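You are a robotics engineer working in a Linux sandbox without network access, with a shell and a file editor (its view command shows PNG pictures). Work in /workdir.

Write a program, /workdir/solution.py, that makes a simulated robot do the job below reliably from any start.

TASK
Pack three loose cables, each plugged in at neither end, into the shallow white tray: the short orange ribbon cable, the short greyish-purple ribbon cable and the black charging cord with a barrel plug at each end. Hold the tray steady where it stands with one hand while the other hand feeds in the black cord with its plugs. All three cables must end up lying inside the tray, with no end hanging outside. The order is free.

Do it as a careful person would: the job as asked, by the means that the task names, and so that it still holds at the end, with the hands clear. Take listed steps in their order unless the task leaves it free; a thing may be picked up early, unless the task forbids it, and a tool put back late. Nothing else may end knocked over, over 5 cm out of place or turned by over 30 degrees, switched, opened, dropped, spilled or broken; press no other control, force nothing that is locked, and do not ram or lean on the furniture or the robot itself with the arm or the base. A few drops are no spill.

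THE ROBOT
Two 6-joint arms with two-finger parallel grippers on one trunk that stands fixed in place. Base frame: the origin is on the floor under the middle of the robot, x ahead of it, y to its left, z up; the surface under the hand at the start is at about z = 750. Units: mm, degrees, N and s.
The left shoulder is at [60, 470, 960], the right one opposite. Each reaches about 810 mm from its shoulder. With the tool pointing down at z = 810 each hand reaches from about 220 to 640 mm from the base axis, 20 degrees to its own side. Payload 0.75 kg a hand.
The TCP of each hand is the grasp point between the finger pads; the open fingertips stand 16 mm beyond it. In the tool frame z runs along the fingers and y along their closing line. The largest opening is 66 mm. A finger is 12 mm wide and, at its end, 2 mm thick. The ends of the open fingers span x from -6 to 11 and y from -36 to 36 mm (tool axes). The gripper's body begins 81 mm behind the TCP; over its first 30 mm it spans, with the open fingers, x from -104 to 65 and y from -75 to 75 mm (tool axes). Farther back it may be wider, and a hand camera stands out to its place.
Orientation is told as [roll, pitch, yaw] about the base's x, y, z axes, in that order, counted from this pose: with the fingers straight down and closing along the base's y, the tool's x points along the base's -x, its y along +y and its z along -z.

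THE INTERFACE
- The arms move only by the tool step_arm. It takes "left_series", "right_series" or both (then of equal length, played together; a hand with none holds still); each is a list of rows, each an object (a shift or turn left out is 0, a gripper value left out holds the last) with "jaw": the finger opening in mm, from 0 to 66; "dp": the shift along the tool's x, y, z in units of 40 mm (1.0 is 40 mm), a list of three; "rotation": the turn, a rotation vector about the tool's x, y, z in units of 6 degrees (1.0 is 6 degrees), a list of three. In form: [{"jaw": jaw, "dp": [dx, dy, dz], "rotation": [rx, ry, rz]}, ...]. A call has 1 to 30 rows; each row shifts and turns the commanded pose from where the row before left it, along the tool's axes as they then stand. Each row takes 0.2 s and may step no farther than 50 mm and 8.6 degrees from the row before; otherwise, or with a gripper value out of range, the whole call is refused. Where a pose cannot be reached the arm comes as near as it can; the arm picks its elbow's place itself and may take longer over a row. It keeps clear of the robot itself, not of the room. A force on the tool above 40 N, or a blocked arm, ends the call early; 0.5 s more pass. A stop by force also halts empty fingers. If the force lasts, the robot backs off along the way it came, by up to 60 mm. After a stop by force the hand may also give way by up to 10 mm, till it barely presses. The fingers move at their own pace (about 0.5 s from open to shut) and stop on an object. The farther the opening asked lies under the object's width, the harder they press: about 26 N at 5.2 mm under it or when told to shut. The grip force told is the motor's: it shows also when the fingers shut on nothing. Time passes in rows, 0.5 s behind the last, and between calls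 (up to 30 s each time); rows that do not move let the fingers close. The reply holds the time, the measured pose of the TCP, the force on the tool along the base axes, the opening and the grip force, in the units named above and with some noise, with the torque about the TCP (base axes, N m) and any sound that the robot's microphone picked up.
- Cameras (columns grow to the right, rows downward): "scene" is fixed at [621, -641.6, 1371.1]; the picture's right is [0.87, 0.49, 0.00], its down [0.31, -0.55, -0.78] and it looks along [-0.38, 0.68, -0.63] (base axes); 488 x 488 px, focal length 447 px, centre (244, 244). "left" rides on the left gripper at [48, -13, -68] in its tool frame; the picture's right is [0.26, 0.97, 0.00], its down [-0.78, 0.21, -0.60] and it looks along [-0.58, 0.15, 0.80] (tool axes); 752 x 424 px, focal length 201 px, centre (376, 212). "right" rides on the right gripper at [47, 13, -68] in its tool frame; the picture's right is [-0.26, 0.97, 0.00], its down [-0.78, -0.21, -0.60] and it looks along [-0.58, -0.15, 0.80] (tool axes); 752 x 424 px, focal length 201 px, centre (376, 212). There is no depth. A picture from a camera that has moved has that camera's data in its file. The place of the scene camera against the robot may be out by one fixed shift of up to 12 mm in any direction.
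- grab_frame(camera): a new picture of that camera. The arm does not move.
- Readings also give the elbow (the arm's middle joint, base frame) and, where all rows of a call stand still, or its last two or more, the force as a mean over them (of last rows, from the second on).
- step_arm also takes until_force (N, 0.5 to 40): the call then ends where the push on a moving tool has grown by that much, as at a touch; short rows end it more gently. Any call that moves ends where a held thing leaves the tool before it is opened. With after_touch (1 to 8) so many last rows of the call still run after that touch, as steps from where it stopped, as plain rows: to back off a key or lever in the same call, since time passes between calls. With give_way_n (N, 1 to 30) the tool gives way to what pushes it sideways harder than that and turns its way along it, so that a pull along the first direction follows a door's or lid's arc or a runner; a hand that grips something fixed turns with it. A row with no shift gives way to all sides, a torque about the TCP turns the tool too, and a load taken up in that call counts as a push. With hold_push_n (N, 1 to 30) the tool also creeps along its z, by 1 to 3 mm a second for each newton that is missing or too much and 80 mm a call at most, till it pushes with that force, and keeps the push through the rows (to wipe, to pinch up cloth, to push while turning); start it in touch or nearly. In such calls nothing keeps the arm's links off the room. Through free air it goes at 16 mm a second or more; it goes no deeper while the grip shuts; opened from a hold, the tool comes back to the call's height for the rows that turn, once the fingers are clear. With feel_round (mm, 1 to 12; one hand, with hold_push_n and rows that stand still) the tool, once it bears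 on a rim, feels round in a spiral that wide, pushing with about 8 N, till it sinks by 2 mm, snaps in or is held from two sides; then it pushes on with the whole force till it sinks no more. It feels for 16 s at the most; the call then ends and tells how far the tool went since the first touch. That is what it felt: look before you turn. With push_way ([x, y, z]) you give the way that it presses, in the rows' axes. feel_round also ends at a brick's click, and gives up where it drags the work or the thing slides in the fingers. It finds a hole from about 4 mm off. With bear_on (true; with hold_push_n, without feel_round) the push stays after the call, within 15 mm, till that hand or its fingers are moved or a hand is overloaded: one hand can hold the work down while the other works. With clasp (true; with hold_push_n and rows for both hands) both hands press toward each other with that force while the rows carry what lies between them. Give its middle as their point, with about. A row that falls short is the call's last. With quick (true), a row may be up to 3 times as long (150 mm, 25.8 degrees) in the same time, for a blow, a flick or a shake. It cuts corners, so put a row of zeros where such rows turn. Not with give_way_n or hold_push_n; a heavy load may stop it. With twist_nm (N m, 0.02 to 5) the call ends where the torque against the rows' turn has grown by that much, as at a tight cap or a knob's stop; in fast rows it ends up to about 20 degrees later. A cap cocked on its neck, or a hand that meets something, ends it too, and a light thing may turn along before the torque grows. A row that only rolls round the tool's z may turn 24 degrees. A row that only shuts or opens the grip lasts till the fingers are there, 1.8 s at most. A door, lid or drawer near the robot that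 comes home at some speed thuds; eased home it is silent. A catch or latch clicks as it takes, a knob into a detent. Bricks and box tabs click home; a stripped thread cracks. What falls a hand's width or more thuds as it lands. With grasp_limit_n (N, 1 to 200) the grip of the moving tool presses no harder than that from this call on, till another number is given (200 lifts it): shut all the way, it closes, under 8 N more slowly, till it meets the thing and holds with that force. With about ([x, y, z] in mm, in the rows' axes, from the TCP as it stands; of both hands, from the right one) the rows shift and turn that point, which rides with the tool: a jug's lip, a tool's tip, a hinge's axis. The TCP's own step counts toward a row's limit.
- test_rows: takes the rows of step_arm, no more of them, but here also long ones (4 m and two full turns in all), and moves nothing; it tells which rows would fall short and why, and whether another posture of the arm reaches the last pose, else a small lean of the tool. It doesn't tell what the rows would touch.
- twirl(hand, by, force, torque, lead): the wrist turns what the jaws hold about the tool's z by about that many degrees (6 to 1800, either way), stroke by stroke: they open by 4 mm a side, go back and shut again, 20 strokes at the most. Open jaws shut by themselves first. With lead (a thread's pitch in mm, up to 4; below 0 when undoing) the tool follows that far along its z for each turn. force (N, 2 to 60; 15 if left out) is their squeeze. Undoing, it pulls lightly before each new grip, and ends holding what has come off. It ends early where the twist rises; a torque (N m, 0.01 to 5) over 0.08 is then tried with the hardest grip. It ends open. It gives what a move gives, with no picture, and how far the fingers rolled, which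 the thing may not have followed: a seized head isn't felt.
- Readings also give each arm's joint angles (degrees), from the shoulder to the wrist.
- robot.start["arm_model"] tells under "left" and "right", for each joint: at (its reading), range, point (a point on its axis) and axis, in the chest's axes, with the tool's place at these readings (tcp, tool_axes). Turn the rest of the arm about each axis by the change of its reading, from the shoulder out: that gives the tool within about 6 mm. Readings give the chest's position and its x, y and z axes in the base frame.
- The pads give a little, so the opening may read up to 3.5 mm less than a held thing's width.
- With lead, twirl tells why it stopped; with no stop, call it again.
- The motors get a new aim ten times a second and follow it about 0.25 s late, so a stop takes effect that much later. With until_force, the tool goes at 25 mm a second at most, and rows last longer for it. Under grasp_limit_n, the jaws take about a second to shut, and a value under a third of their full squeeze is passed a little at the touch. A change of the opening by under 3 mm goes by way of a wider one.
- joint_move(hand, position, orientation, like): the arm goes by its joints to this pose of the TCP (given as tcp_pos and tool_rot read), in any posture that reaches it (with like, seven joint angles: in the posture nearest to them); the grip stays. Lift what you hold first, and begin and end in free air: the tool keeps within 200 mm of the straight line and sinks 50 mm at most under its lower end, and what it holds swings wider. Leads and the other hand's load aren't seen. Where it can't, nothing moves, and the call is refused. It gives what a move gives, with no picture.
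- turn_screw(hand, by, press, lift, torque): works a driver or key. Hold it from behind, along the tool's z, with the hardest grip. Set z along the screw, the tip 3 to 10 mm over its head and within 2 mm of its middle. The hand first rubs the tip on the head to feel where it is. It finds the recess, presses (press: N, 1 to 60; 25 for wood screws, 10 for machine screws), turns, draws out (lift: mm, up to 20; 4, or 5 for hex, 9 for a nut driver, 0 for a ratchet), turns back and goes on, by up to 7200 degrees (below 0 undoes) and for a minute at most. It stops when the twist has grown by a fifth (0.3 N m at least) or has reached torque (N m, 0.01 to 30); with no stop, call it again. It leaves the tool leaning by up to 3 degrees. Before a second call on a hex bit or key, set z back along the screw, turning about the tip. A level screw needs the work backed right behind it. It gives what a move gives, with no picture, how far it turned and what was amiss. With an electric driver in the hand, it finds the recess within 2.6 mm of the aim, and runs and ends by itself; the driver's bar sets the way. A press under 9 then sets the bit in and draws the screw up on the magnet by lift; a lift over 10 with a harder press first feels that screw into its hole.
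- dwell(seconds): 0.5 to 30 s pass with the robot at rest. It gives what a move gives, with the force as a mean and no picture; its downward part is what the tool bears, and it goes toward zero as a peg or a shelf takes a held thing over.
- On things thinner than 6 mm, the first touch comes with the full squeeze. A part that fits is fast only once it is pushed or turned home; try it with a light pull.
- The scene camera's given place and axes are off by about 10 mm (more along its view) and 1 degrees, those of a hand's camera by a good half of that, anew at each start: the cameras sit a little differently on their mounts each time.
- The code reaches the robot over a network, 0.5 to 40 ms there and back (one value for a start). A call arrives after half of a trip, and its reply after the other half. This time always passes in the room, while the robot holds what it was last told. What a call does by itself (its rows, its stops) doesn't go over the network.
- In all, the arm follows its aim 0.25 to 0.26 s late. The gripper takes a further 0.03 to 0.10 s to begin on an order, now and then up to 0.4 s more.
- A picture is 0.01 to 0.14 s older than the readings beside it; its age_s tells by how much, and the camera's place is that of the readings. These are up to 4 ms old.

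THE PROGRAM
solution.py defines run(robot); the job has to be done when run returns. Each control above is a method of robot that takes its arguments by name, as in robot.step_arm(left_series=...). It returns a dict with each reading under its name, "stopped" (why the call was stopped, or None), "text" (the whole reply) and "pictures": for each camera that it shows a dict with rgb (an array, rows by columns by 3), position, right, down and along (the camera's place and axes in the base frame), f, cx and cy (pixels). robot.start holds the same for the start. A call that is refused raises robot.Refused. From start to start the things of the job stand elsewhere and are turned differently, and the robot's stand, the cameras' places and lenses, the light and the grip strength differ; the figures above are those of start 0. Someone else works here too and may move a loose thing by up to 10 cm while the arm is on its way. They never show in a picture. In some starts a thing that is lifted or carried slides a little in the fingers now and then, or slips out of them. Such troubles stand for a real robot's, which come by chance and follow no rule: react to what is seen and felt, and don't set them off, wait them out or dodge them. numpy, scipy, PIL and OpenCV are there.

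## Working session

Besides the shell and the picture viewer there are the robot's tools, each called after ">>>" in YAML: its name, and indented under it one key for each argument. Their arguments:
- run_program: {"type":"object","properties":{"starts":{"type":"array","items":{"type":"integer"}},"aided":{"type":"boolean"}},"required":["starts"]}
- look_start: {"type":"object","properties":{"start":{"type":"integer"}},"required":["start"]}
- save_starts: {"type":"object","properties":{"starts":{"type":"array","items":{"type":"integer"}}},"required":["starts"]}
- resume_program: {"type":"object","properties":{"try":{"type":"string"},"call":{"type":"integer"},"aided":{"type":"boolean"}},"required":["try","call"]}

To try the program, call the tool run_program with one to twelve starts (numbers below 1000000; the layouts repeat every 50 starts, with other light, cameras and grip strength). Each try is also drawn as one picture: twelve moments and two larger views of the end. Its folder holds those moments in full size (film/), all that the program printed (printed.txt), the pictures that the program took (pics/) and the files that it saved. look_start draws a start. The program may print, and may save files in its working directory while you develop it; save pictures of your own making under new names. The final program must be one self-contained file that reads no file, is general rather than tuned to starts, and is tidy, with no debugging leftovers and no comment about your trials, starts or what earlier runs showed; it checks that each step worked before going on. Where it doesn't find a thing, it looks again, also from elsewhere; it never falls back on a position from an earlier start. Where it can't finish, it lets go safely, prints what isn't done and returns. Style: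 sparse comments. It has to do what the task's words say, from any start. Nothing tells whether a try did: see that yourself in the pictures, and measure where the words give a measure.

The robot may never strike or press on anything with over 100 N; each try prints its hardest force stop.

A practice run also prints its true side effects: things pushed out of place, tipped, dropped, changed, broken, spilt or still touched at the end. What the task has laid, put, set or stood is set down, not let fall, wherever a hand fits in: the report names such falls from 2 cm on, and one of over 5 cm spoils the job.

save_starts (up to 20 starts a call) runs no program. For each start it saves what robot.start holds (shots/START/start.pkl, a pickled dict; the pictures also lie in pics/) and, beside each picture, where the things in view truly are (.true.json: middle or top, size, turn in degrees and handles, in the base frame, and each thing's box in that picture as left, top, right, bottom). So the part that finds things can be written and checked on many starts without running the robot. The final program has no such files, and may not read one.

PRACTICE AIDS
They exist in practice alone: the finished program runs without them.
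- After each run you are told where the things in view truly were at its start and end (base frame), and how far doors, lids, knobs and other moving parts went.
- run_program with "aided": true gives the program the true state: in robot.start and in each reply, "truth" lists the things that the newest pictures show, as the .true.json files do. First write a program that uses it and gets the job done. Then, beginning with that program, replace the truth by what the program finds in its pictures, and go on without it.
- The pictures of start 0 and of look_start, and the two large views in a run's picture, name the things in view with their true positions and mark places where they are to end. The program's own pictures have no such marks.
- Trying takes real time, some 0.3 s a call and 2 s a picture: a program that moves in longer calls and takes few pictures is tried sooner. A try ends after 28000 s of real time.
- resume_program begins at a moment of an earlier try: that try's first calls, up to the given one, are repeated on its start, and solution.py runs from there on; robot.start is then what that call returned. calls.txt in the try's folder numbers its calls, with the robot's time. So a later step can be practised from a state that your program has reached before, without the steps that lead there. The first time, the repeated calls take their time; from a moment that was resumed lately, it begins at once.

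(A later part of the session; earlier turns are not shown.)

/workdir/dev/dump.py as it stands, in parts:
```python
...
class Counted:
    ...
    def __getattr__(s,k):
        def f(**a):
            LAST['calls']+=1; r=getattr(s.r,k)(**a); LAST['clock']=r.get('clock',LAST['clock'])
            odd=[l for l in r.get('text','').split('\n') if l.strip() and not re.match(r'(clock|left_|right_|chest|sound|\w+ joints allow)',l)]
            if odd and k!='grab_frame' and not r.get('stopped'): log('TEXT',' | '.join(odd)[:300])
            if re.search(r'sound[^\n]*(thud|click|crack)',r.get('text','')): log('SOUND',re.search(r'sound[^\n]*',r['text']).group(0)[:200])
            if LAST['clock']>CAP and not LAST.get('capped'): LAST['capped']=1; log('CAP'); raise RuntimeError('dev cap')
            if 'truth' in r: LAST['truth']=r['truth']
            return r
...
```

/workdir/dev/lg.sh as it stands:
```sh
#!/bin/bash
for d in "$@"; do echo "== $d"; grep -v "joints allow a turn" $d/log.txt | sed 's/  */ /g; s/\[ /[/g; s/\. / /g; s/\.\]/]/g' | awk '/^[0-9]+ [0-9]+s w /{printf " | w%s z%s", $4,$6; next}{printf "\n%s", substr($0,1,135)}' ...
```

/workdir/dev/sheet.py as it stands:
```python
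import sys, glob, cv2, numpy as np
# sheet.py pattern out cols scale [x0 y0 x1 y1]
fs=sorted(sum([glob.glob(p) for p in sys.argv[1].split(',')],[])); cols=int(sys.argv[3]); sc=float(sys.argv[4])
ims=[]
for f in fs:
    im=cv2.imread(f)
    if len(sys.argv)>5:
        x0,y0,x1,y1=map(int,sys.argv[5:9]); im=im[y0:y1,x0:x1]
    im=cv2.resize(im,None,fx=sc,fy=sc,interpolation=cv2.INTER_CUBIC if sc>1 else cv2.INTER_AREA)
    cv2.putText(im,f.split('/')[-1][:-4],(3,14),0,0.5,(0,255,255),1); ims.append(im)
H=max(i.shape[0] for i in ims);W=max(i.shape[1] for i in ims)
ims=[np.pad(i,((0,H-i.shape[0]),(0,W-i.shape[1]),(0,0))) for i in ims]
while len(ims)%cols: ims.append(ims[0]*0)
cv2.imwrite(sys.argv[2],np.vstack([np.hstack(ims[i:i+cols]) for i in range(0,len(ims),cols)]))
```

View /workdir/v/s.png

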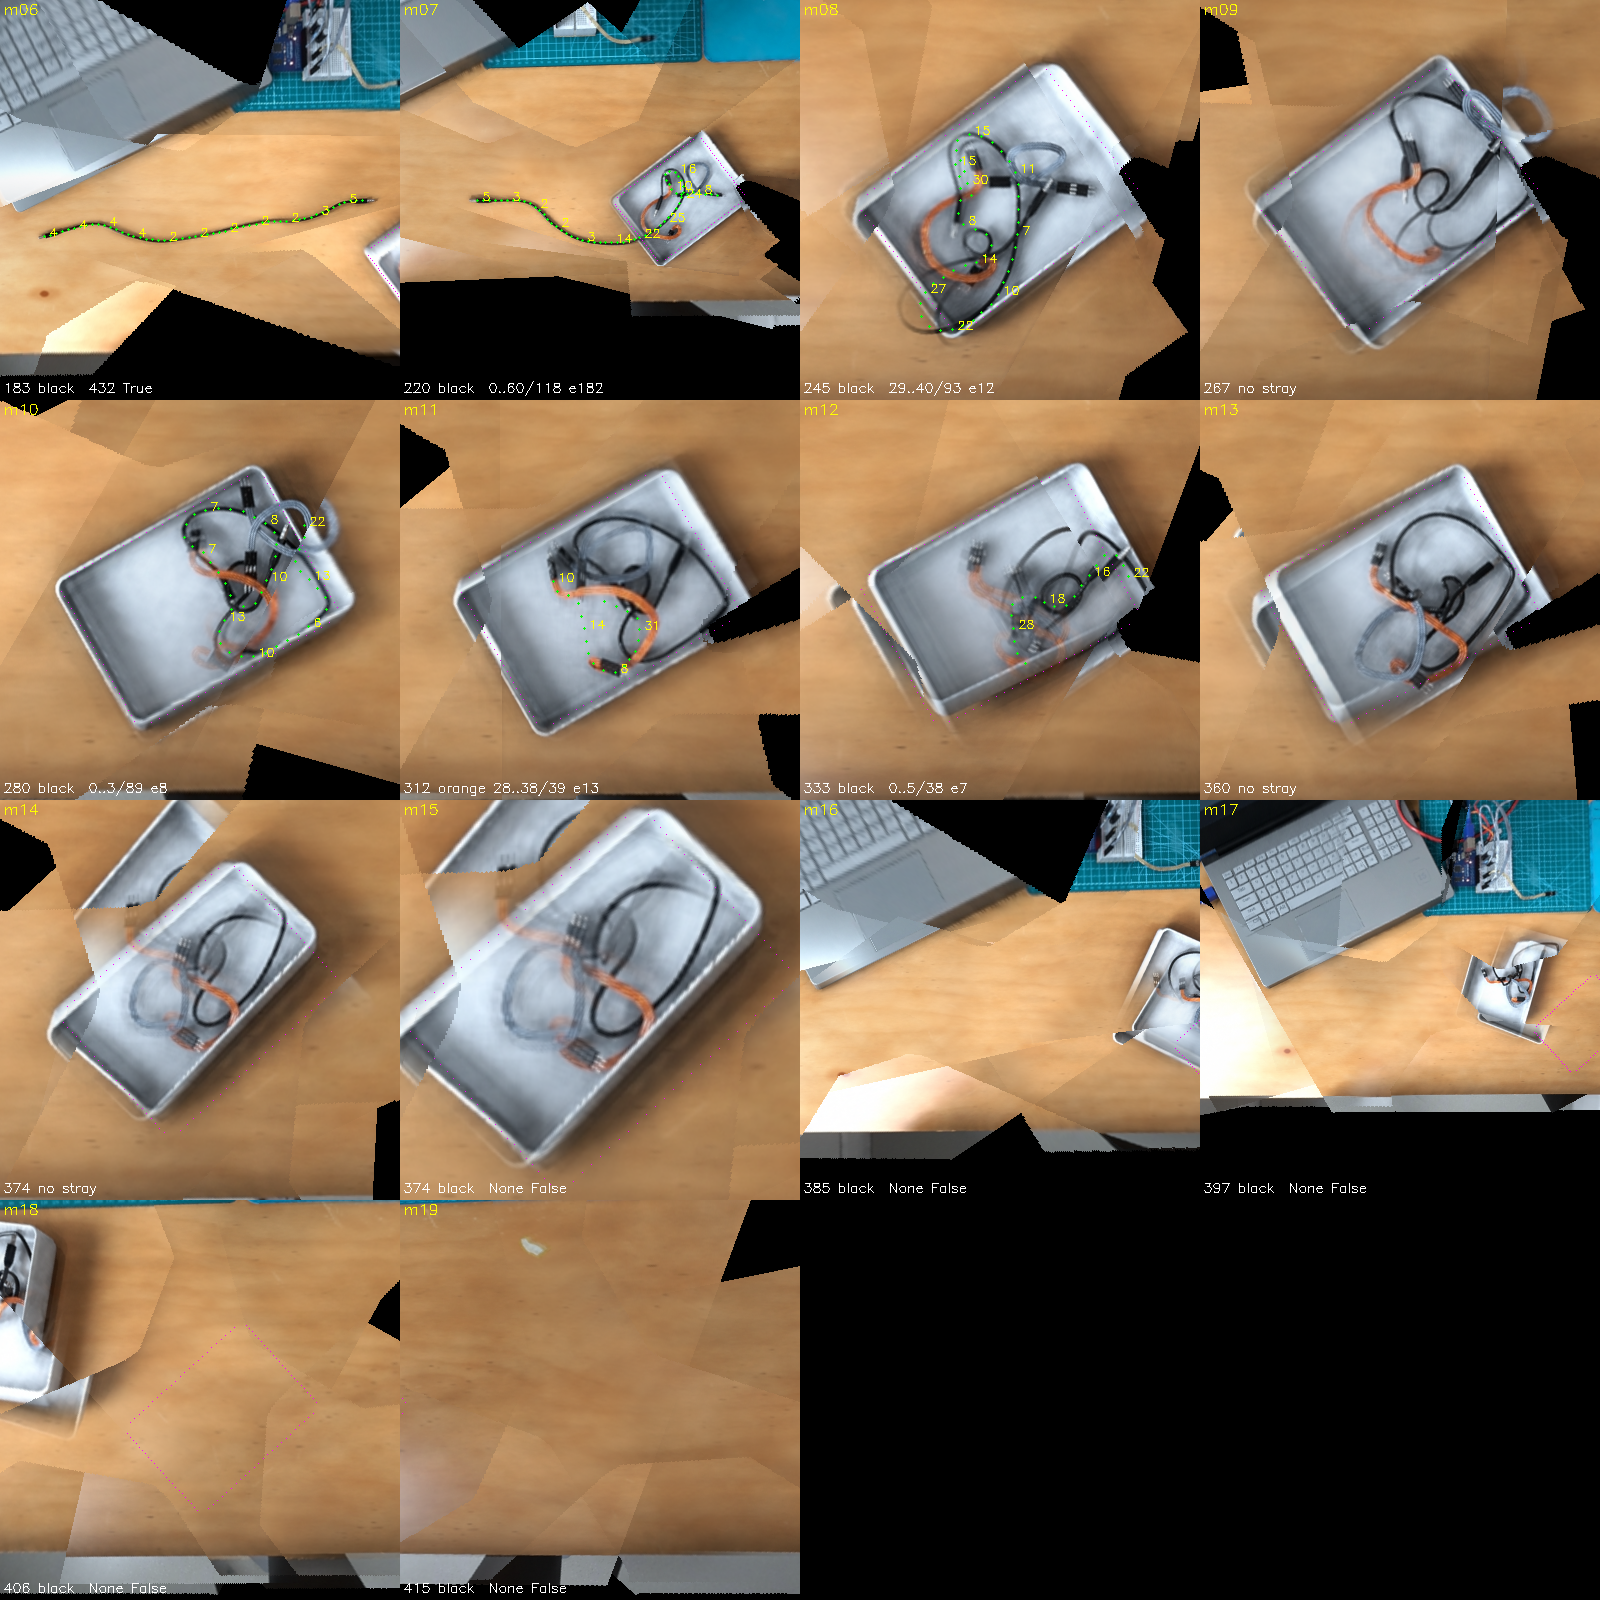

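```bash
cd /workdir; sed -n '/^2[4-8][0-9] /p' runs/017_start8/moves.txt; sed -n '/^3[4-9][0-9] /p' runs/017_start8/moves.txt; ls runs/017_start8 runs/017_start8/film; sed -n 300,325p src/70_job.py
```

```text
240 l 17 goal [332.  243.1 821.6] err [-0.3 -2.6  1.2] F [11.9 -4.  -7.7] w 0.4  
242 l 10 goal [398.  217.1 823.4] err [ 0.2 -0.2  1.1] F [-15.3   5.8   2.9] w 0.4  
244 l 15 goal [308.8 162.7 870.9] err [1.6 1.5 0.7] F [  8.3 -14.9  -2.9] w 0.4  
246 l 8 goal [257.5 196.9 805.7] err [ 1.2  1.1 -0.1] F [  7.3 -11.   -4.7] w 16.9  
248 l 4 goal [257.5 194.3 784.9] err [ 0.3  1.3 -0.3] F [ 3.  -1.3  7.1] w 16.9  
249 l 5 goal [257.5 192.9 773.5] err [-0.8  1.8 -1.2] F [-1.   1.   6.3] w 16.9  
250 l 3 goal [257.5 192.9 771.5] err [-1.   1.3 -1.1] F [-0.1  2.4  6.6] w 16.9  
251 l 2 goal [257.5 192.9 771.5] err [-0.8  0.2 -1.1] F [ 0.4 -1.6  4.9] w 1.8 {'grasp_limit_n': 15} 
252 l 9 goal [293.2 165.5 764.2] err [ 1.8  2.3 -0.1] F [-1.7  0.6  6.5] w 1.7  
253 l 3 goal [293.2 165.5 761.7] err [ 2.6  1.6 -0.2] F [ 1.8 -3.6  5.4] w 1.7  
254 l 3 goal [293.2 165.5 759.2] err [ 2.   2.5 -0.6] F [1.  0.2 4.6] w 1.7  
255 l 3 goal [293.2 165.5 757.2] err [1.9 2.7 0.1] F [0.5 0.7 7.1] w 1.7  
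256 l 2 goal [293.2 165.5 757.2] err [2.3 1.9 1.1] F [ 0.6 -1.3  3.3] w 16.9  
257 l 5 goal [293.2 166.  773.2] err [ 0.9  3.5 -1.4] F [ -0.2   1.1 -10.4] w 17.2  
258 l 5 goal [293.2 169.3 818. ] err [2.9 0.4 0.5] F [ -1.1   1.6 -10.2] w 17.2  
259 l 9 goal [353.6 168.8 870.8] err [ 0.6  0.7 -1.1] F [-12.6  12.5  -1. ] w 0.1  
261 l 14 goal [329.8 242.7 821.3] err [ 0.5 -2.3  1. ] F [11.9 -4.  -7.7] w 0.1  
263 l 14 goal [415.9 197.6 821.5] err [ 0.1 -1.8  0.5] F [-17.2   8.    3. ] w 0.1  
266 l 41 goal [251.8 145.2 840. ] err [ 2.   1.4 -1. ] F [ 0.9 -3.6  5.8] w 0.1  
268 r 2 goal [354.6  71.2 767.6] err [ 4.1 -0.9 -1. ] F [-0.1 -3.6  3.9] w 17.1  
269 r 5 goal [351.5  68.9 783.1] err [-0.1 -0.1 -3.9] F [  4.9  13.  -10.8] w 17.1  
270 r 5 goal [333.5  55.5 818. ] err [ 0.7 -0.5 -1.7] F [ 5.7 13.2 -9.4] w 17.1  
271 r 18 goal [ 340. -280.  930.] err [-0.3  0.1  0.1] F [10.6  9.6 -1.5] w 17.1  
272 l 14 goal [320.3 134.7 873.5] err [ 1.3  2.2 -0.4] F [-8.9  9.7 -0.5] w 0.1  
274 l 14 goal [206.4 121.6 865.4] err [ 2.4  1.8 -2.6] F [ 1.3 -2.4  4.7] w 0.1  
277 l 32 goal [421. 181. 826.] err [ 1.5 -1.5  3.1] F [-8.1  3.2  3.4] w 0.1  
279 l 18 goal [374.3 139.1 867.3] err [ 0.4 -1.5  3.7] F [ 0.4  0.3 -8.2] w 0.1  
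281 l 14 goal [340. 380. 930.] err [-0.  -0.4 -0.2] F [12.7 -5.7  1.1] w 0.1  
282 r 23 goal [307.4  39.1 811.9] err [-1.2  0.  -0.2] F [ -8.5 -11.8   4.5] w 21.7  
284 r 5 goal [296.1  59.2 785.6] err [-1.4  0.6  1.1] F [ -7.9 -12.    7.1] w 21.7  
285 r 6 goal [296.1  59.2 767.6] err [-0.7  0.6 -0.3] F [ -8.4 -11.4   7.2] w 21.7  
286 r 5 goal [296.1  59.2 767.6] err [-0.3  1.  -0.9] F [ -8.1 -10.3   7. ] w 2.5 {'grasp_limit_n': 8} 
287 r 1 goal [296.1  59.2 767.6] err [-0.2  1.1 -0.9] F [-8.6 -9.9  5.2] w 2.1 {'grasp_limit_n': 200} 
288 l 14 goal [373.9  89.7 805. ] err [1.1 0.  0.9] F [-8.6  6.8  5.7] w 17.1  
340 l 1 goal [347.4  68.4 766.5] err [-0.1 -0.1  0. ] F [-2.3  2.4  3.4] w 16.8  
341 l 2 goal [347.4  68.4 766.5] err [-0.5 -0.4  0.1] F [-2.6  1.9  3.1] w 5.2 {'grasp_limit_n': 15} 
342 l 9 goal [337.2  90.1 766.1] err [ 0.6 -1.9  5. ] F [0.9 1.5 7.5] w 5.2  
343 l 3 goal [337.2  90.1 763.6] err [-1.6 -2.5  3.3] F [-1.5  3.2  6.4] w 5.2  
344 l 3 goal [337.2  90.1 761.1] err [-2.  -1.9  2.8] F [-0.6  1.9  7.1] w 5.2  
345 l 3 goal [337.2  90.1 758.6] err [-1.3 -2.2  4.5] F [-0.2  0.1  9. ] w 5.2  
346 l 3 goal [337.2  90.1 756.1] err [-0.9 -2.6  6.6] F [-3.2  6.4 13.1] w 5.2  
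347 l 1 goal [336.3  87.5 762.7] err [-0.2 -0.4  0.1] F [0.2 1.5 6.4] w 5.2  
348 l 2 goal [336.3  87.5 762.7] err [-0.5 -2.5  2.4] F [ 2.7 -5.5  2.3] w 16.8  
349 l 5 goal [336.3  89.  778.6] err [-0.4  0.8 -0.9] F [  8.9 -11.   -8.6] w 16.9  
350 l 5 goal [336.2  98.1 818. ] err [-0.7  0.3 -0.5] F [  9.5 -12.   -8. ] w 16.9  
351 l 17 goal [401.4 190.  821. ] err [-0.8 -2.7  1.6] F [-16.9   6.3   3.3] w 0.9  
354 l 39 goal [200.8  96.8 867.9] err [-2.5  4.4 -2.4] F [ 1.9 14.5  1.1] w 0.9  
357 l 48 goal [312.1 228.6 820.8] err [ 1.6 -0.1  0.4] F [2.7 1.6 5.7] w 0.9  
359 l 16 goal [362.9 148.5 866.7] err [ 1.4 -0.2  2.4] F [-12.9  14.   -0.8] w 0.9  
361 r 2 goal [296.1  59.2 767.6] err [ 5.7  0.8 -2. ] F [-1.7 -1.   0.8] w 17.1  
362 r 5 goal [298.   55.9 783.1] err [ 6.3 -0.1  4.1] F [ 9.5 13.  -9.7] w 17.1  
363 r 5 goal [309.   36.3 818. ] err [ 5.4 -1.1  3.1] F [ 9.9 11.9 -8.3] w 17.1  
364 r 22 goal [ 340. -280.  930.] err [-1.4 -0.6  1.7] F [10.3  8.3 -1.7] w 17.1  
365 l 12 goal [407.1 180.5 821.1] err [ 1.6 -3.4  2.3] F [-18.9   7.7   2.9] w 0.9  
368 l 38 goal [202.9  93.1 867. ] err [1.3 2.5 0.1] F [ 0.7 -3.6  6.1] w 0.9  
370 l 11 goal [290.3  52.4 840.6] err [-0.3  2.3 -0.6] F [-7.4 21.2  1.6] w 0.9  
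373 l 38 goal [319.2 222.3 820.9] err [ 4.8 -0.7  1.8] F [10.7 -5.2 -8.8] w 0.9  
375 l 18 goal [434.3 458.9 855.2] err [ 3.8 -3.7 -0.6] F [-17.3   0.2  -0.1] w 0.9  
377 l 10 goal [380.  302.7 873.7] err [ 2.8 -0.8 -0.2] F [12.  -9.5 -2.6] w 0.9  
380 l 34 goal [284.8 589.9 843.9] err [ 7.1 -2.7 -1.5] F [ 8.7  9.9 -6. ] w 0.9  
382 l 11 goal [359.9 520.7 844.3] err [ 3.4 -3.2 -1.8] F [-11.3  -5.9   1.2] w 0.9  
384 l 24 goal [461.8 333.2 842.7] err [ 2.6 -0.8  2.7] F [-18.3   5.7   1.4] w 0.9  
386 l 8 goal [463.1 490.8 889.8] err [ 2.6 -0.6  3.8] F [20.2  2.  -3.5] w 0.9  
388 l 18 goal [396.4 325.2 866.6] err [2.8 1.1 3.1] F [11.7 -9.8 -4.8] w 0.9  
390 l 16 goal [262.3 371.1 864.5] err [3.9 2.2 2. ] F [  5.5 -11.   -5.1] w 0.9  
392 l 18 goal [377.  583.2 866.7] err [ 0.7 -2.  -4.1] F [-10.8  -4.6   1.6] w 0.9  
394 l 20 goal [449.8 497.4 822.2] err [ 4.  -5.1  2.2] F [-20.6  -3.1   3.5] w 0.9  
396 l 10 goal [431.9 270.4 839.9] err [ 1.6 -1.3  2.1] F [ 6.3 -2.5 -6.3] w 0.9  
398 l 13 goal [409.6 216.9 822. ] err [2.7 0.7 1.3] F [19.1 -7.5 -6.5] w 0.9  
runs/017_start8:
calls.txt
film
film.png
log.txt
m00.png
m01.png
m02.png
m03.png
m04.png
m05.png
m06.png
m07.png
m08.png
m09.png
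m10.png
m11.png
m12.png
m13.png
m14.png
m15.png
m16.png
m17.png
m18.png
m19.png
m20.png
m21.png
m22.png
moves.txt
pics
printed.txt
solution.py
stage_127_fetch.pkl
stage_153_fetch.pkl
stage_183_hold.pkl
stage_191_feed.pkl
stage_220_feed.pkl
stage_245_feed.pkl
stage_25_stow.pkl
stage_280_hold.pkl
stage_287_feed.pkl
stage_312_feed.pkl
stage_333_feed.pkl
stage_443_hold.pkl
stage_48_stow.pkl
stage_99_stow.pkl
v00.pkl
v01.pkl
v02.pkl
v03.pkl
v04.pkl
v05.pkl
v06.pkl
v07.pkl
v08.pkl
v09.pkl
v10.pkl
v11.pkl
v12.pkl
v13.pkl
v14.pkl
v15.pkl
v16.pkl
v17.pkl
v18.pkl
v19.pkl
v20.pkl
v21.pkl
v22.pkl

runs/017_start8/film:
00_0s.png
01_38s.png
02_92s.png
03_139s.png
04_197s.png
05_249s.png
06_362s.png
07_456s.png
08_640s.png
09_885s.png
10_992s.png
11_1107s.png
            start = p + radius * way(h + sense * 90)
            marks = [(p, h), (at_height(p, CARRY), h)]
            if loose:
                start = tray.centre + beyond * way(line)
            for t in np.linspace(0, 1, 13):
                a = h + sense * total * t
                hub = start + (tray.centre - start) * min(1, t / 0.85)
                marks.append((at_height(hub + radius * way(a - sense * 90), CARRY - 12 * t ** 3), a))
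            marks.append((at_height(marks[-1][0], FLOOR + 12), marks[-1][1]))
            return self.carry(self.left, marks)
        self.move(easiest(options, make, enough=8), cable, tail)

    def tuck_in(self, stray):
        """Lifts a bight over the rim by its apex."""
        tray, points = self.scene.tray, stray.points
        depth = tray.outside(points)
        headings, costs = pinch_spots(points, stray.sure, np.zeros((0, 3)))
        costs += (stray.excess[stray.first:stray.last + 1].max() - stray.excess) / 5
        costs += 4 * (self.scene.room_at(points) < 6) * (depth > 0)
        most = max(0, depth[stray.first:stray.last + 1].max())
        inset = np.maximum(tray.HALF - 30 - most / 2, 0)
        options = []
        for i in range(max(stray.first - 3, 1), min(stray.last + 4, len(points) - 1)):
            place = tray.world(np.clip(tray.local(points[i]), -inset, inset))
            for spin in (0,) if most < 30 else (-170, 170, -120, 120):
                options.append((costs[i] + self.doubt(points[i]) + (most >= 30) * (170 - abs(spin)) / 50,
```

```bash
cd /workdir; ls runs/017_start8/pics | grep png | tail -75 | head -60 | tr '\n' ' '; sed -n 360,380p runs/017_start8/calls.txt | cut -c1-200
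```

```text
299_left.png 301_left.png 303_left.png 307_left.png 313_left.png 315_left.png 319_left.png 321_left.png 324_right.png 331_left.png 346_left.png 349_left.png 352_left.png 355_left.png 357_left.png 370_left.png 373_left.png 375_left.png 377_left.png 379_left.png 397_left.png 400_left.png 403_left.png 405_left.png 412_left.png 415_left.png 417_left.png 420_left.png 422_left.png 425_left.png 428_left.png 430_left.png 432_left.png 434_left.png 436_left.png 438_left.png 440_left.png 442_left.png 444_left.png 447_left.png 450_left.png 452_left.png 454_left.png 457_right.png 459_right.png 461_right.png 463_right.png 467_left.png 469_left.png 471_left.png 473_left.png 476_right.png 478_right.png 480_right.png 483_right.png 487_left.png 489_left.png 491_left.png 493_left.png 496_right.png 360 778.3 s grab_frame
361 786.0 s step_arm
362 787.6 s step_arm
363 789.2 s step_arm
364 794.2 s step_arm
365 797.2 s step_arm
366 797.3 s grab_frame
367 804.0 s step_arm
368 806.1 s step_arm
369 806.2 s grab_frame
370 809.0 s step_arm
371 809.0 s grab_frame
372 815.6 s step_arm
373 817.8 s step_arm
374 817.8 s grab_frame
375 833.4 s step_arm
376 833.4 s grab_frame
377 836.1 s step_arm
378 836.1 s grab_frame
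379 842.7 s step_arm
380 844.1 s step_arm
```

View /workdir/runs/017_start8/film.png

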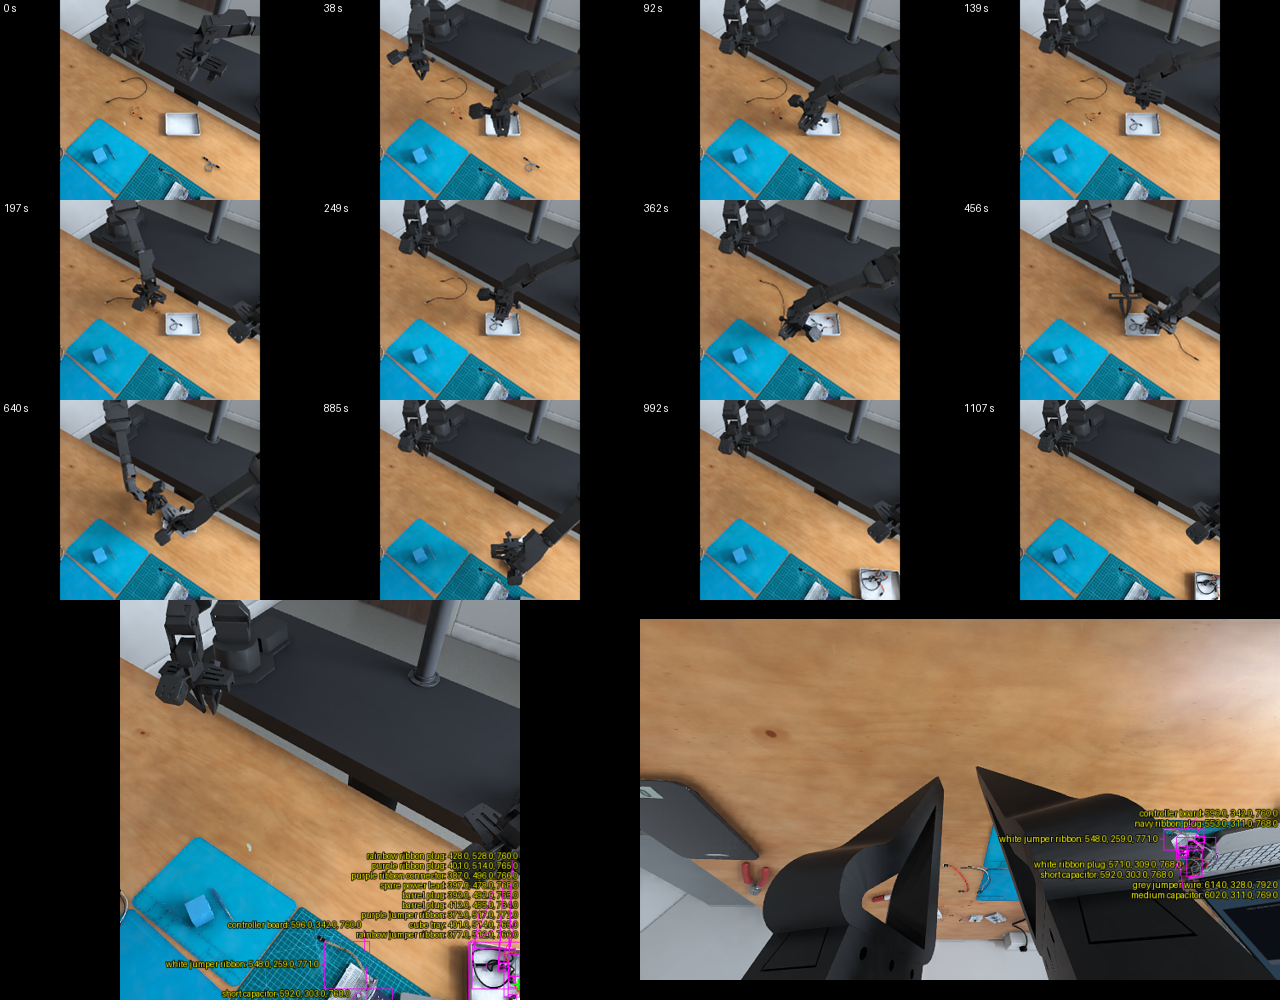

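```bash
cd /workdir; python3 dev/sheet.py 'runs/017_start8/pics/34[69]_left.png,runs/017_start8/pics/35[257]_left.png,runs/017_start8/pics/37[0359]_left.png,runs/017_start8/pics/397_left.png,runs/017_start8/pics/40[035]_left.png,runs/017_start8/pics/41[257]_left.png' v/s.png 3 0.7
```

```text
(no output)
```

View /workdir/v/s.png

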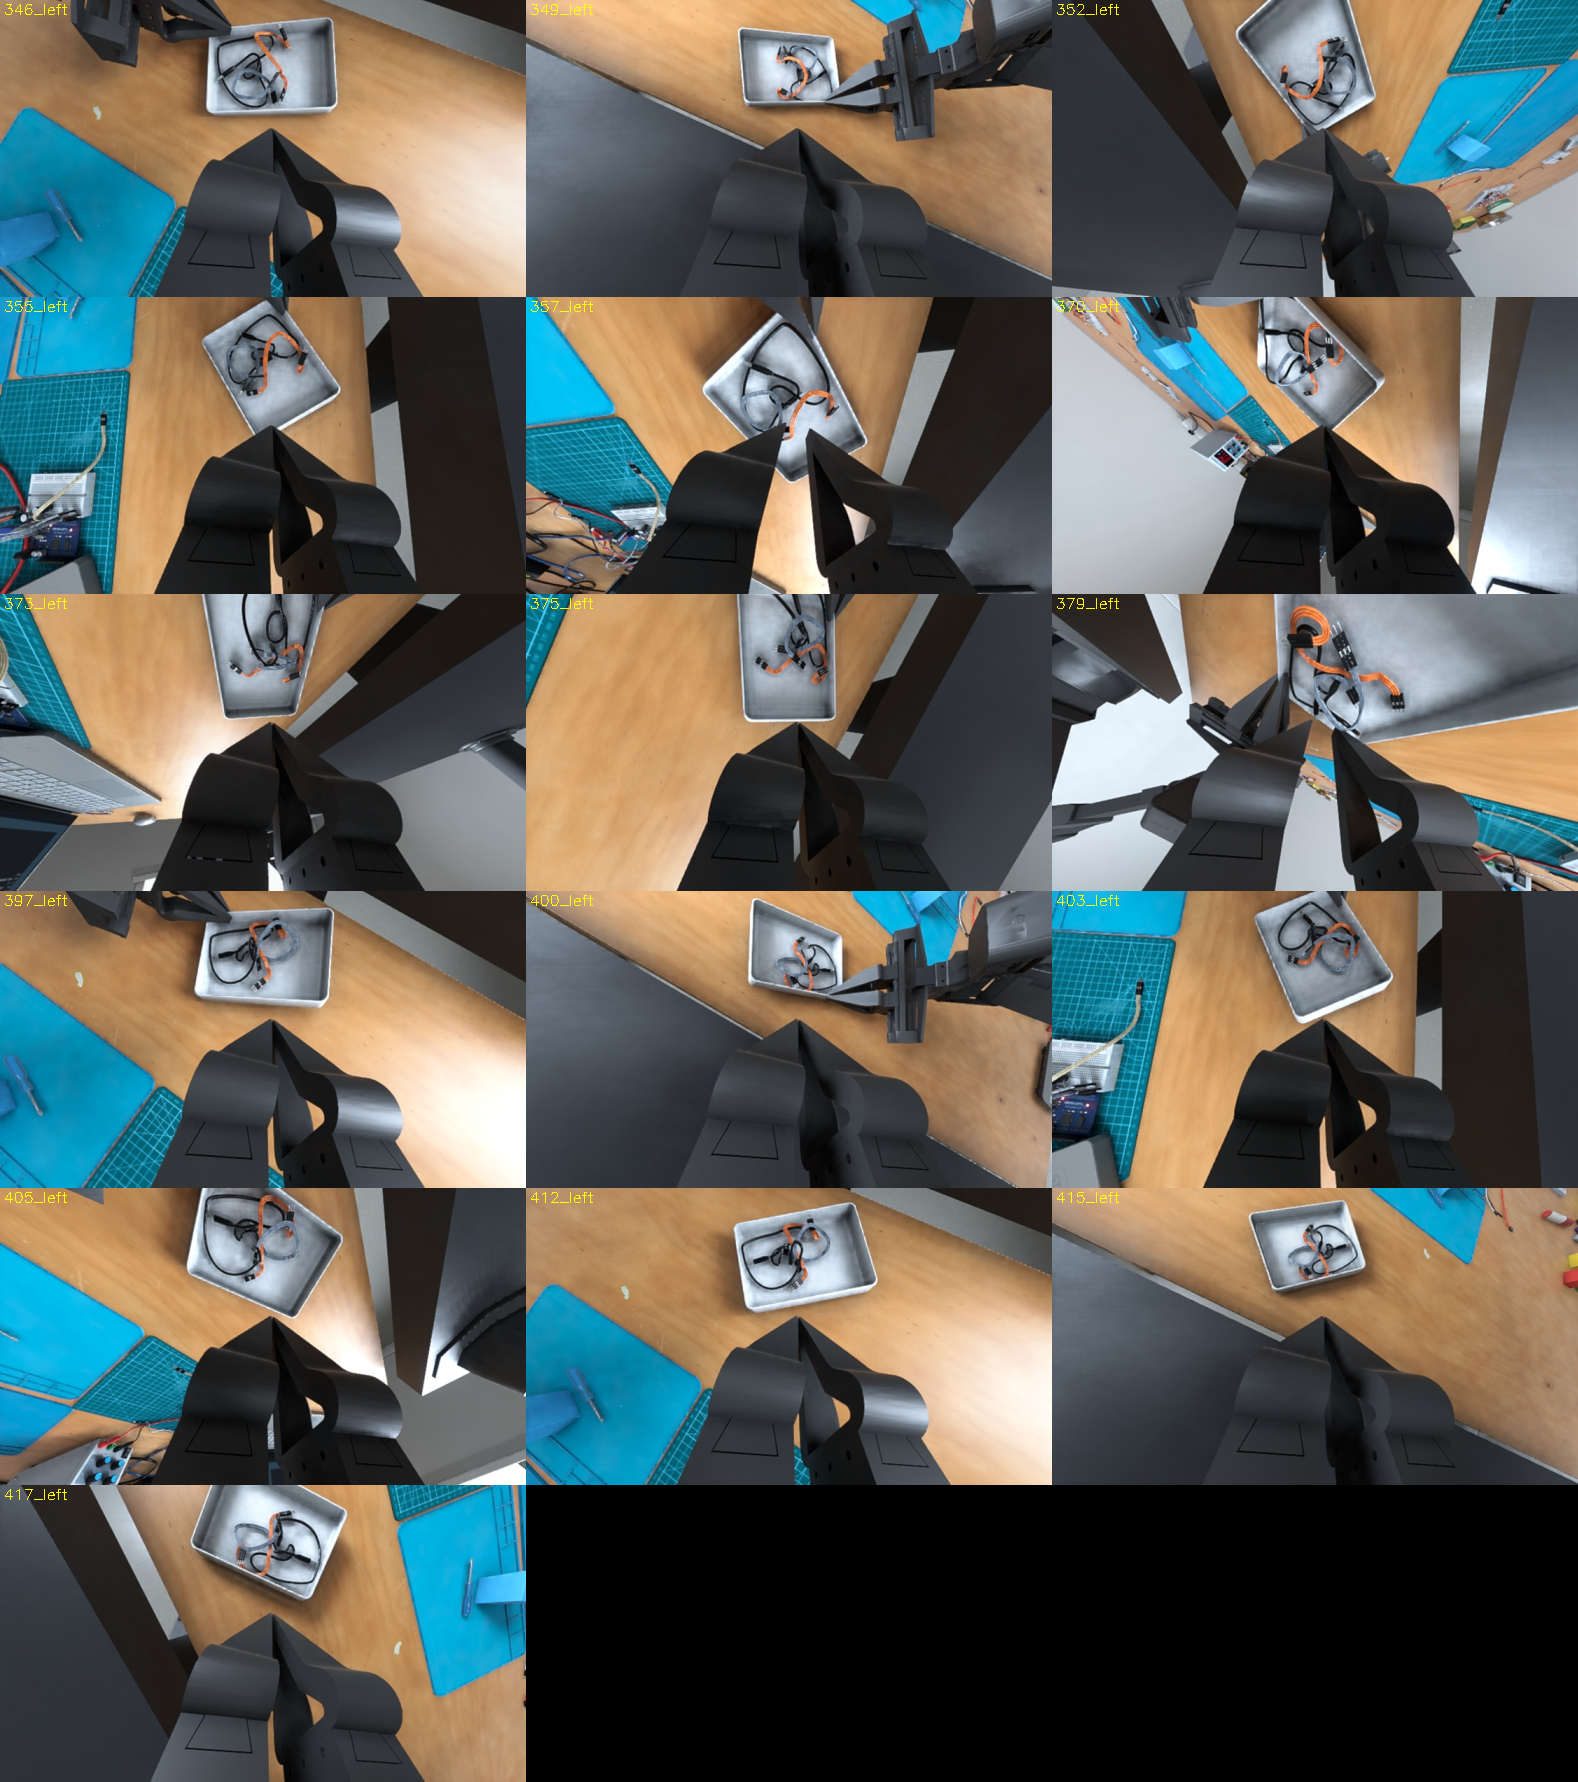

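```bash
cd /workdir; sed -i 's/if odd and k!=/odd=[l for l in odd if not l.startswith("stops so far")]\n            if odd and k!=/' dev/dump.py; N=70 dev/lg.sh runs/017_start5 runs/017_start10 runs/017_start6 | cut -c1-170
```

```text
== runs/017_start5

0 0s m00 NOT WHOLE orange 84
8 48s stow purple l cost 0.0 [390 385.1 750 ] [384.6 140.2] yaw 273 +0 [0 0] [0 0] | w1.4 z-0.1
29 85s stow purple l cost 2.7 [391.2 133.6 752.4] [311.5 83.1] yaw 293 +0 [7 21] [0 7] | w0.0 z1.4
51 128s untangle orange l cost 0.1 [350.8 -8.3 754.3] [350.8 -8.3] yaw -50 +0 [-7 7] [-7 7] | w0.6 z0.2
59 140s untangle black r cost 0.9 [288.7 -153.9 750 ] [270 -547] yaw 279 +169 [0 -7] [7 0] | w5.4 z1.3
94 219s m05 NOT WHOLE orange 88
102 242s stow orange l cost 0.5 [356.9 -15.1 759.8] [267.9 142.9] yaw 96 -30 [0 7] [7 7] | w0.7 z-0.5
125 288s m07 NOT WHOLE orange None
125 288s Setback: the orange ribbon hangs on the fingers
143 333s m08 NOT WHOLE orange None
143 333s Setback: the orange ribbon hangs on the fingers
161 378s fetch black r cost 0.2 [364.9 -187.4 750 ] [400 -22] yaw 25 +53 [0 0] [0 -7] | w5.0 z0.9
191 433s fetch black l cost 2.1 [402.9 -24.3 750 ] [360 620.1] yaw 56 +34 [0 14] [0 0] | w5.5 z2.6
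228 520s hold [311 46.2 769.1] w 2.0 lean 55
228 520s wind_in black l cost 8.0 [400.5 235.3 750 ] [326.5 131.9] yaw 107 -325 [0 7] [-7 0] | w5.4 z0.6
256 591s m12 black 0..65/82 e195 tray [315.3 118 ] 135
256 591s wind_in black l cost 4.0 [361.7 379.2 750 ] [309.6 92.6] yaw 67 -260 [0 0] [-7 7] | w5.6 z0.0
285 665s m13 black 53..79/90 e36 tray [315.9 118.2] 136
285 665s tuck_in black l cost 2.6 [408.7 150.3 770.5] [342.3 104.4] yaw 325 -170 [0 0] [-7 14] | w1.8 z-0.7
308 717s m14 no stray tray [316.6 118.7] 136
320 749s m15 no stray tray [315.7 118 ] 136
320 749s All three cables lie in the tray.
== runs/017_start10

26 70s stow purple l cost 0.0 [440.3 383.3 750 ] [324.6 142.3] yaw 80 +0 [0 0] [0 0] | w0.0 z0.3
49 117s stow orange l cost 0.8 [385.1 -3.8 750 ] [356.5 145.2] yaw -147 +90 [0 7] [0 7] | w0.4 z1.9
75 173s fetch black r cost 0.5 [488.7 -172.1 750 ] [400 0] yaw 179 -62 [0 0] [0 -7] | w5.2 z0.3
100 217s m02 NOT WHOLE black 372
107 238s fetch black l cost 1.0 [399.4 -3.7 750 ] [360 657.7] yaw 304 -34 [-7 7] [0 0] | w5.3 z1.7
147 325s Setback: the right hand has missed the rim
166 366s hold [267.4 131 768.4] w 2.0 lean 55
166 366s wind_in black l cost 10.0 [388.7 252.1 750 ] [324.9 204.3] yaw -100 +273 [14 21] [0 28] | w5.2 z2.7
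198 427s m05 black 0..92/106 e238 tray [323.8 186.2] 26
198 427s wind_in black l cost 3.5 [344.1 491.6 750 ] [325 160.3] yaw 83 -261 [0 0] [7 14] | w5.5 z0.3
224 480s m06 black 0..65/85 e22 tray [324 186.2] 26
224 480s tuck_in black l cost 1.1 [323.3 267.3 750 ] [348.4 214.9] yaw 214 +0 [7 14] [7 7] | w1.9 z1.3
250 535s m07 black 26..78/104 e25 tray [324.4 186 ] 26
250 535s tuck_in black l cost 0.1 [416.7 217.4 762.7] [360 190.3] yaw 287 +0 [0 7] [0 7] | w2.0 z-0.3
271 584s m08 no stray tray [324.3 185.9] 25
283 617s m09 no stray tray [322.4 181.9] 26
283 617s All three cables lie in the tray.
== runs/017_start6

26 70s stow purple l cost 0.0 [381.3 344.9 750 ] [282.6 101.2] yaw 323 -30 [0 0] [0 0] | w0.6 z-0.7
47 107s stow orange l cost 1.8 [323.2 -64.7 750 ] [226.3 183.7] yaw -124 -30 [0 14] [14 0] | w0.0 z0.0
55 121s Setback: stopped in row 3 (left hand): the held thing left the tool; the commanded pose is now the measured one
77 169s stow orange l cost 2.0 [333.7 -59.4 750 ] [233.6 183.7] yaw 207 +0 [-7 7] [7 0] | w0.2 z0.3
102 225s fetch black r cost 0.4 [441.3 -95.9 750 ] [400 0] yaw 248 +45 [0 -7] [0 -7] | w5.4 z-0.1
129 272s fetch black l cost 0.7 [405.3 1 750 ] [300 643.8] yaw 293 -23 [-7 7] [0 0] | w5.1 z-0.5
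166 349s hold [314.4 100.2 767.7] w 2.5 lean 55
166 349s wind_in black l cost 11.6 [323.3 247.9 750 ] [266.5 157.4] yaw 116 -325 [0 7] [0 0] | w5.2 z0.1
194 418s m05 black 56..114/115 e213 tray [255.2 140.1] 96
194 418s wind_in black l cost 2.6 [286.3 420 750 ] [275.3 132.9] yaw 111 -220 [0 0] [7 28] | w5.2 z-0.2
220 485s m06 black 54..109/110 e51 tray [254.6 140.2] 97
220 485s tuck_in black l cost 1.8 [344.1 235.9 750 ] [252.9 161 ] yaw 119 -170 [0 0] [7 21] | w2.2 z1.1
245 545s m07 black 87..96/97 e2 tray [257.7 140.3] 96
245 545s tuck_in black l cost 0.8 [234.8 185.2 770.5] [235 183.2] yaw 52 +0 [14 7] [14 7] | w1.9 z-0.9
266 593s m08 black 0..28/29 e7 tray [257.5 140 ] 95
266 593s Setback: there is no way to take hold of the black cord
275 617s m09 black 73..110/111 e7 tray [257.4 139.9] 95
275 617s Setback: there is no way to take hold of the black cord
283 642s m10 black 81..110/111 e6 tray [257.6 140.8] 97
283 642s Setback: there is no way to take hold of the black cord
291 664s m11 black 74..82/112 e3 tray [255.1 139.7] 96
304 697s m12 black 0..27/28 e7 tray [255 135.8] 95
313 722s hold [233.7 59.6 757.8] w 2.0 lean 5
313 722s Setback: there is no way to take hold of the black cord
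321 736s m13 black 0..20/21 e6 tray [256.2 134.9] 95
321 736s Setback: there is no way to take hold of the black cord
329 753s m14 black 91..118/119 e7 tray [256.5 134.8] 95
329 753s Setback: there is no way to take hold of the black cord
337 775s m15 black 0..30/31 e7 tray [256.4 134.7] 95
349 808s m16 black 95..118/119 e12 tray [255.6 134.8] 95
356 833s hold [312.9 93.6 768.8] w 2.3 lean 55
356 833s tuck_in black l cost 0.7 [266.8 137.6 779.5] [266.8 137.6] yaw 117 +0 [0 14] [0 14]
365 848s Setback: the fingers have missed their grip
377 869s m17 black 77..100/101 e5 tray [255.9 137.1] 94
377 869s Setback: there is no way to take hold of the black cord
385 892s m18 black 80..112/113 e6 tray [255 137.2] 94
385 892s Setback: there is no way to take hold of the black cord
394 916s m19 black 77..112/113 e8 tray [254.3 136.9] 94
407 946s m20 black 85..118/119 e10 tray [252.1 132.3] 94
416 968s hold [231.2 54.9 759.1] w 2.3 lean 5
416 968s Setback: there is no way to take hold of the black cord
424 984s m21 no stray tray [255.6 129.2] 95
436 1016s m22 no stray tray [255.2 130 ] 94
436 1016s All three cables lie in the tray.
```

```bash
cd /workdir; sed -n '/^[0-9] /p;/^[1-4][0-9] /p' runs/017_start5/moves.txt | head -50; python3 dev/sheet.py 'runs/017_start5/m0[0-9].png,runs/017_start5/m1[0-5].png' v/s.png 4 1
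```

```text
1 l 8 goal [340. 380. 930.] err [-1.5 -1.1 -0. ] F [12.3 -3.9  1. ] w 65.7  
2 r 12 goal [327.5   1.4 868.9] err [-0.6  0.1  4.1] F [1.7 4.7 5.7] w 0.1  
4 r 24 goal [421.1 -85.8 821.1] err [0.4 1.8 3. ] F [-16.  -10.5   4.3] w 0.1  
6 r 15 goal [347.4 -13.1 873.8] err [-0.4  1.2  6. ] F [-0.7 -3.5 -8.3] w 0.1  
8 r 13 goal [ 340. -280.  930.] err [0.6 0.2 0.3] F [11.1  9.3  2. ] w 0.1  
9 l 15 goal [390.  385.1 805. ] err [-4.4 -0.7 -1. ] F [-1.5  0.2  4.3] w 17.1  
11 l 6 goal [390.  385.1 764. ] err [-0.7 -0.7  0.6] F [ 2.7 -2.1  5.7] w 17.1  
12 l 5 goal [390.  385.1 752.5] err [-0.8 -0.3 -0.2] F [ 0.5 -0.7  6.1] w 17.1  
13 l 3 goal [390.  385.1 750. ] err [-0.8 -0.8  0.8] F [3.2 0.5 5.8] w 17.1  
14 l 2 goal [390.  385.1 750. ] err [-1.  -0.8 -0.1] F [ 3.2 -0.9 11.8] w 1.4 {'grasp_limit_n': 15} 
15 l 26 goal [384.6 140.2 760. ] err [ 1.3 -1.3  4.5] F [ 3.  -2.   8.2] w 1.2  
16 l 3 goal [384.6 140.2 757.5] err [ 1.8 -1.5  5.8] F [-1.   2.   9.7] w 1.2  
17 l 3 goal [384.6 140.2 755. ] err [ 2.2 -1.1  7.3] F [-1.2  3.7 12.8] w 1.2  
18 l 1 goal [386.8 139.1 762.3] err [ 0.1 -0.1 -0.1] F [-0.2  1.4  4.3] w 1.2  
19 l 2 goal [386.8 139.1 762.3] err [-0.2  0.1 -1.2] F [ 3.  -2.2  3.9] w 17.1  
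20 l 5 goal [386.8 139.1 778.3] err [-0.1 -1.2  0.2] F [-0.8  1.9 -8.5] w 16.8  
21 l 5 goal [386.5 139.3 818. ] err [-0.2 -1.3  0. ] F [-0.4  0.7 -9. ] w 16.8  
22 l 8 goal [336.3 161.8 874.2] err [ 0.4  0.8 -0.5] F [12.  -9.5 -2.4] w 0.1  
24 l 15 goal [246.1  60.9 869.3] err [1.9 0.9 0.5] F [-3.5 18.2  0.2] w 0.1  
26 l 24 goal [413.6 156.5 840.9] err [ 1.5 -1.9  4.1] F [-21.6  12.8   0.7] w 0.1  
28 l 8 goal [412.3 207.3 821.7] err [ 1.9 -0.5  1. ] F [18.1 -5.7 -5.2] w 0.1  
30 l 18 goal [397.7 153.1 805. ] err [-1.2  0.1 -0.7] F [14.  -7.5 -6.4] w 17.1  
32 l 6 goal [392.9 138.6 767.6] err [-0.1 -0.6 -0.2] F [-9.8  7.3  5.4] w 17.1  
33 l 5 goal [391.5 134.5 757. ] err [-0.3 -0.4 -0. ] F [-9.9  7.5  5.5] w 17.1  
34 l 3 goal [391.5 134.5 754.5] err [ 0.3 -1.2  1.6] F [-7.4  6.7  6.2] w 17.1  
35 l 3 goal [391.5 134.5 752.4] err [ 0.5 -1.2  3.5] F [-8.6  7.3  6.9] w 16.9  
36 l 1 goal [392.  133.3 755.9] err [ 0.1 -0.1  0. ] F [-7.3  6.6  2.2] w 16.7  
37 l 2 goal [392.  133.3 755.9] err [ 0.  -0.2  0.1] F [-4.4  4.3  2.8] w 0.0 {'grasp_limit_n': 15} 
38 l 15 goal [311.5  83.1 760.9] err [-0.5 -0.5  0.4] F [ 2.5 -2.5  5.9] w 0.0  
39 l 3 goal [311.5  83.1 758.4] err [-0.5 -0.4  0.7] F [ 3.  -2.3  5.2] w 0.0  
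40 l 3 goal [311.5  83.1 756.5] err [-1.3  0.5  0.1] F [0.7 1.1 5.1] w 0.0  
41 l 2 goal [311.5  83.1 756.5] err [-1.2  1.1 -1. ] F [-3.4  5.2  5.1] w 17.1  
42 l 5 goal [311.5  83.6 772.5] err [-2.5  2.9 -4. ] F [-0.5  1.4 -9.4] w 17.1  
43 l 5 goal [311.5  86.9 818. ] err [0.5 1.6 0.5] F [-0.5  0.7 -8.4] w 17.1  
44 l 26 goal [346.2 211.6 821.4] err [-0.9 -0.4 -0.4] F [ 2.9 -0.6  5.3] w 0.3  
46 l 16 goal [339.9  93.4 866. ] err [-0.1 -0.2  0.5] F [-11.2  17.7  -1.2] w 0.3  
48 l 18 goal [265.1 118.2 866.3] err [-0.1  1.2 -2.1] F [  4.9 -12.5  -4.4] w 0.3  
```

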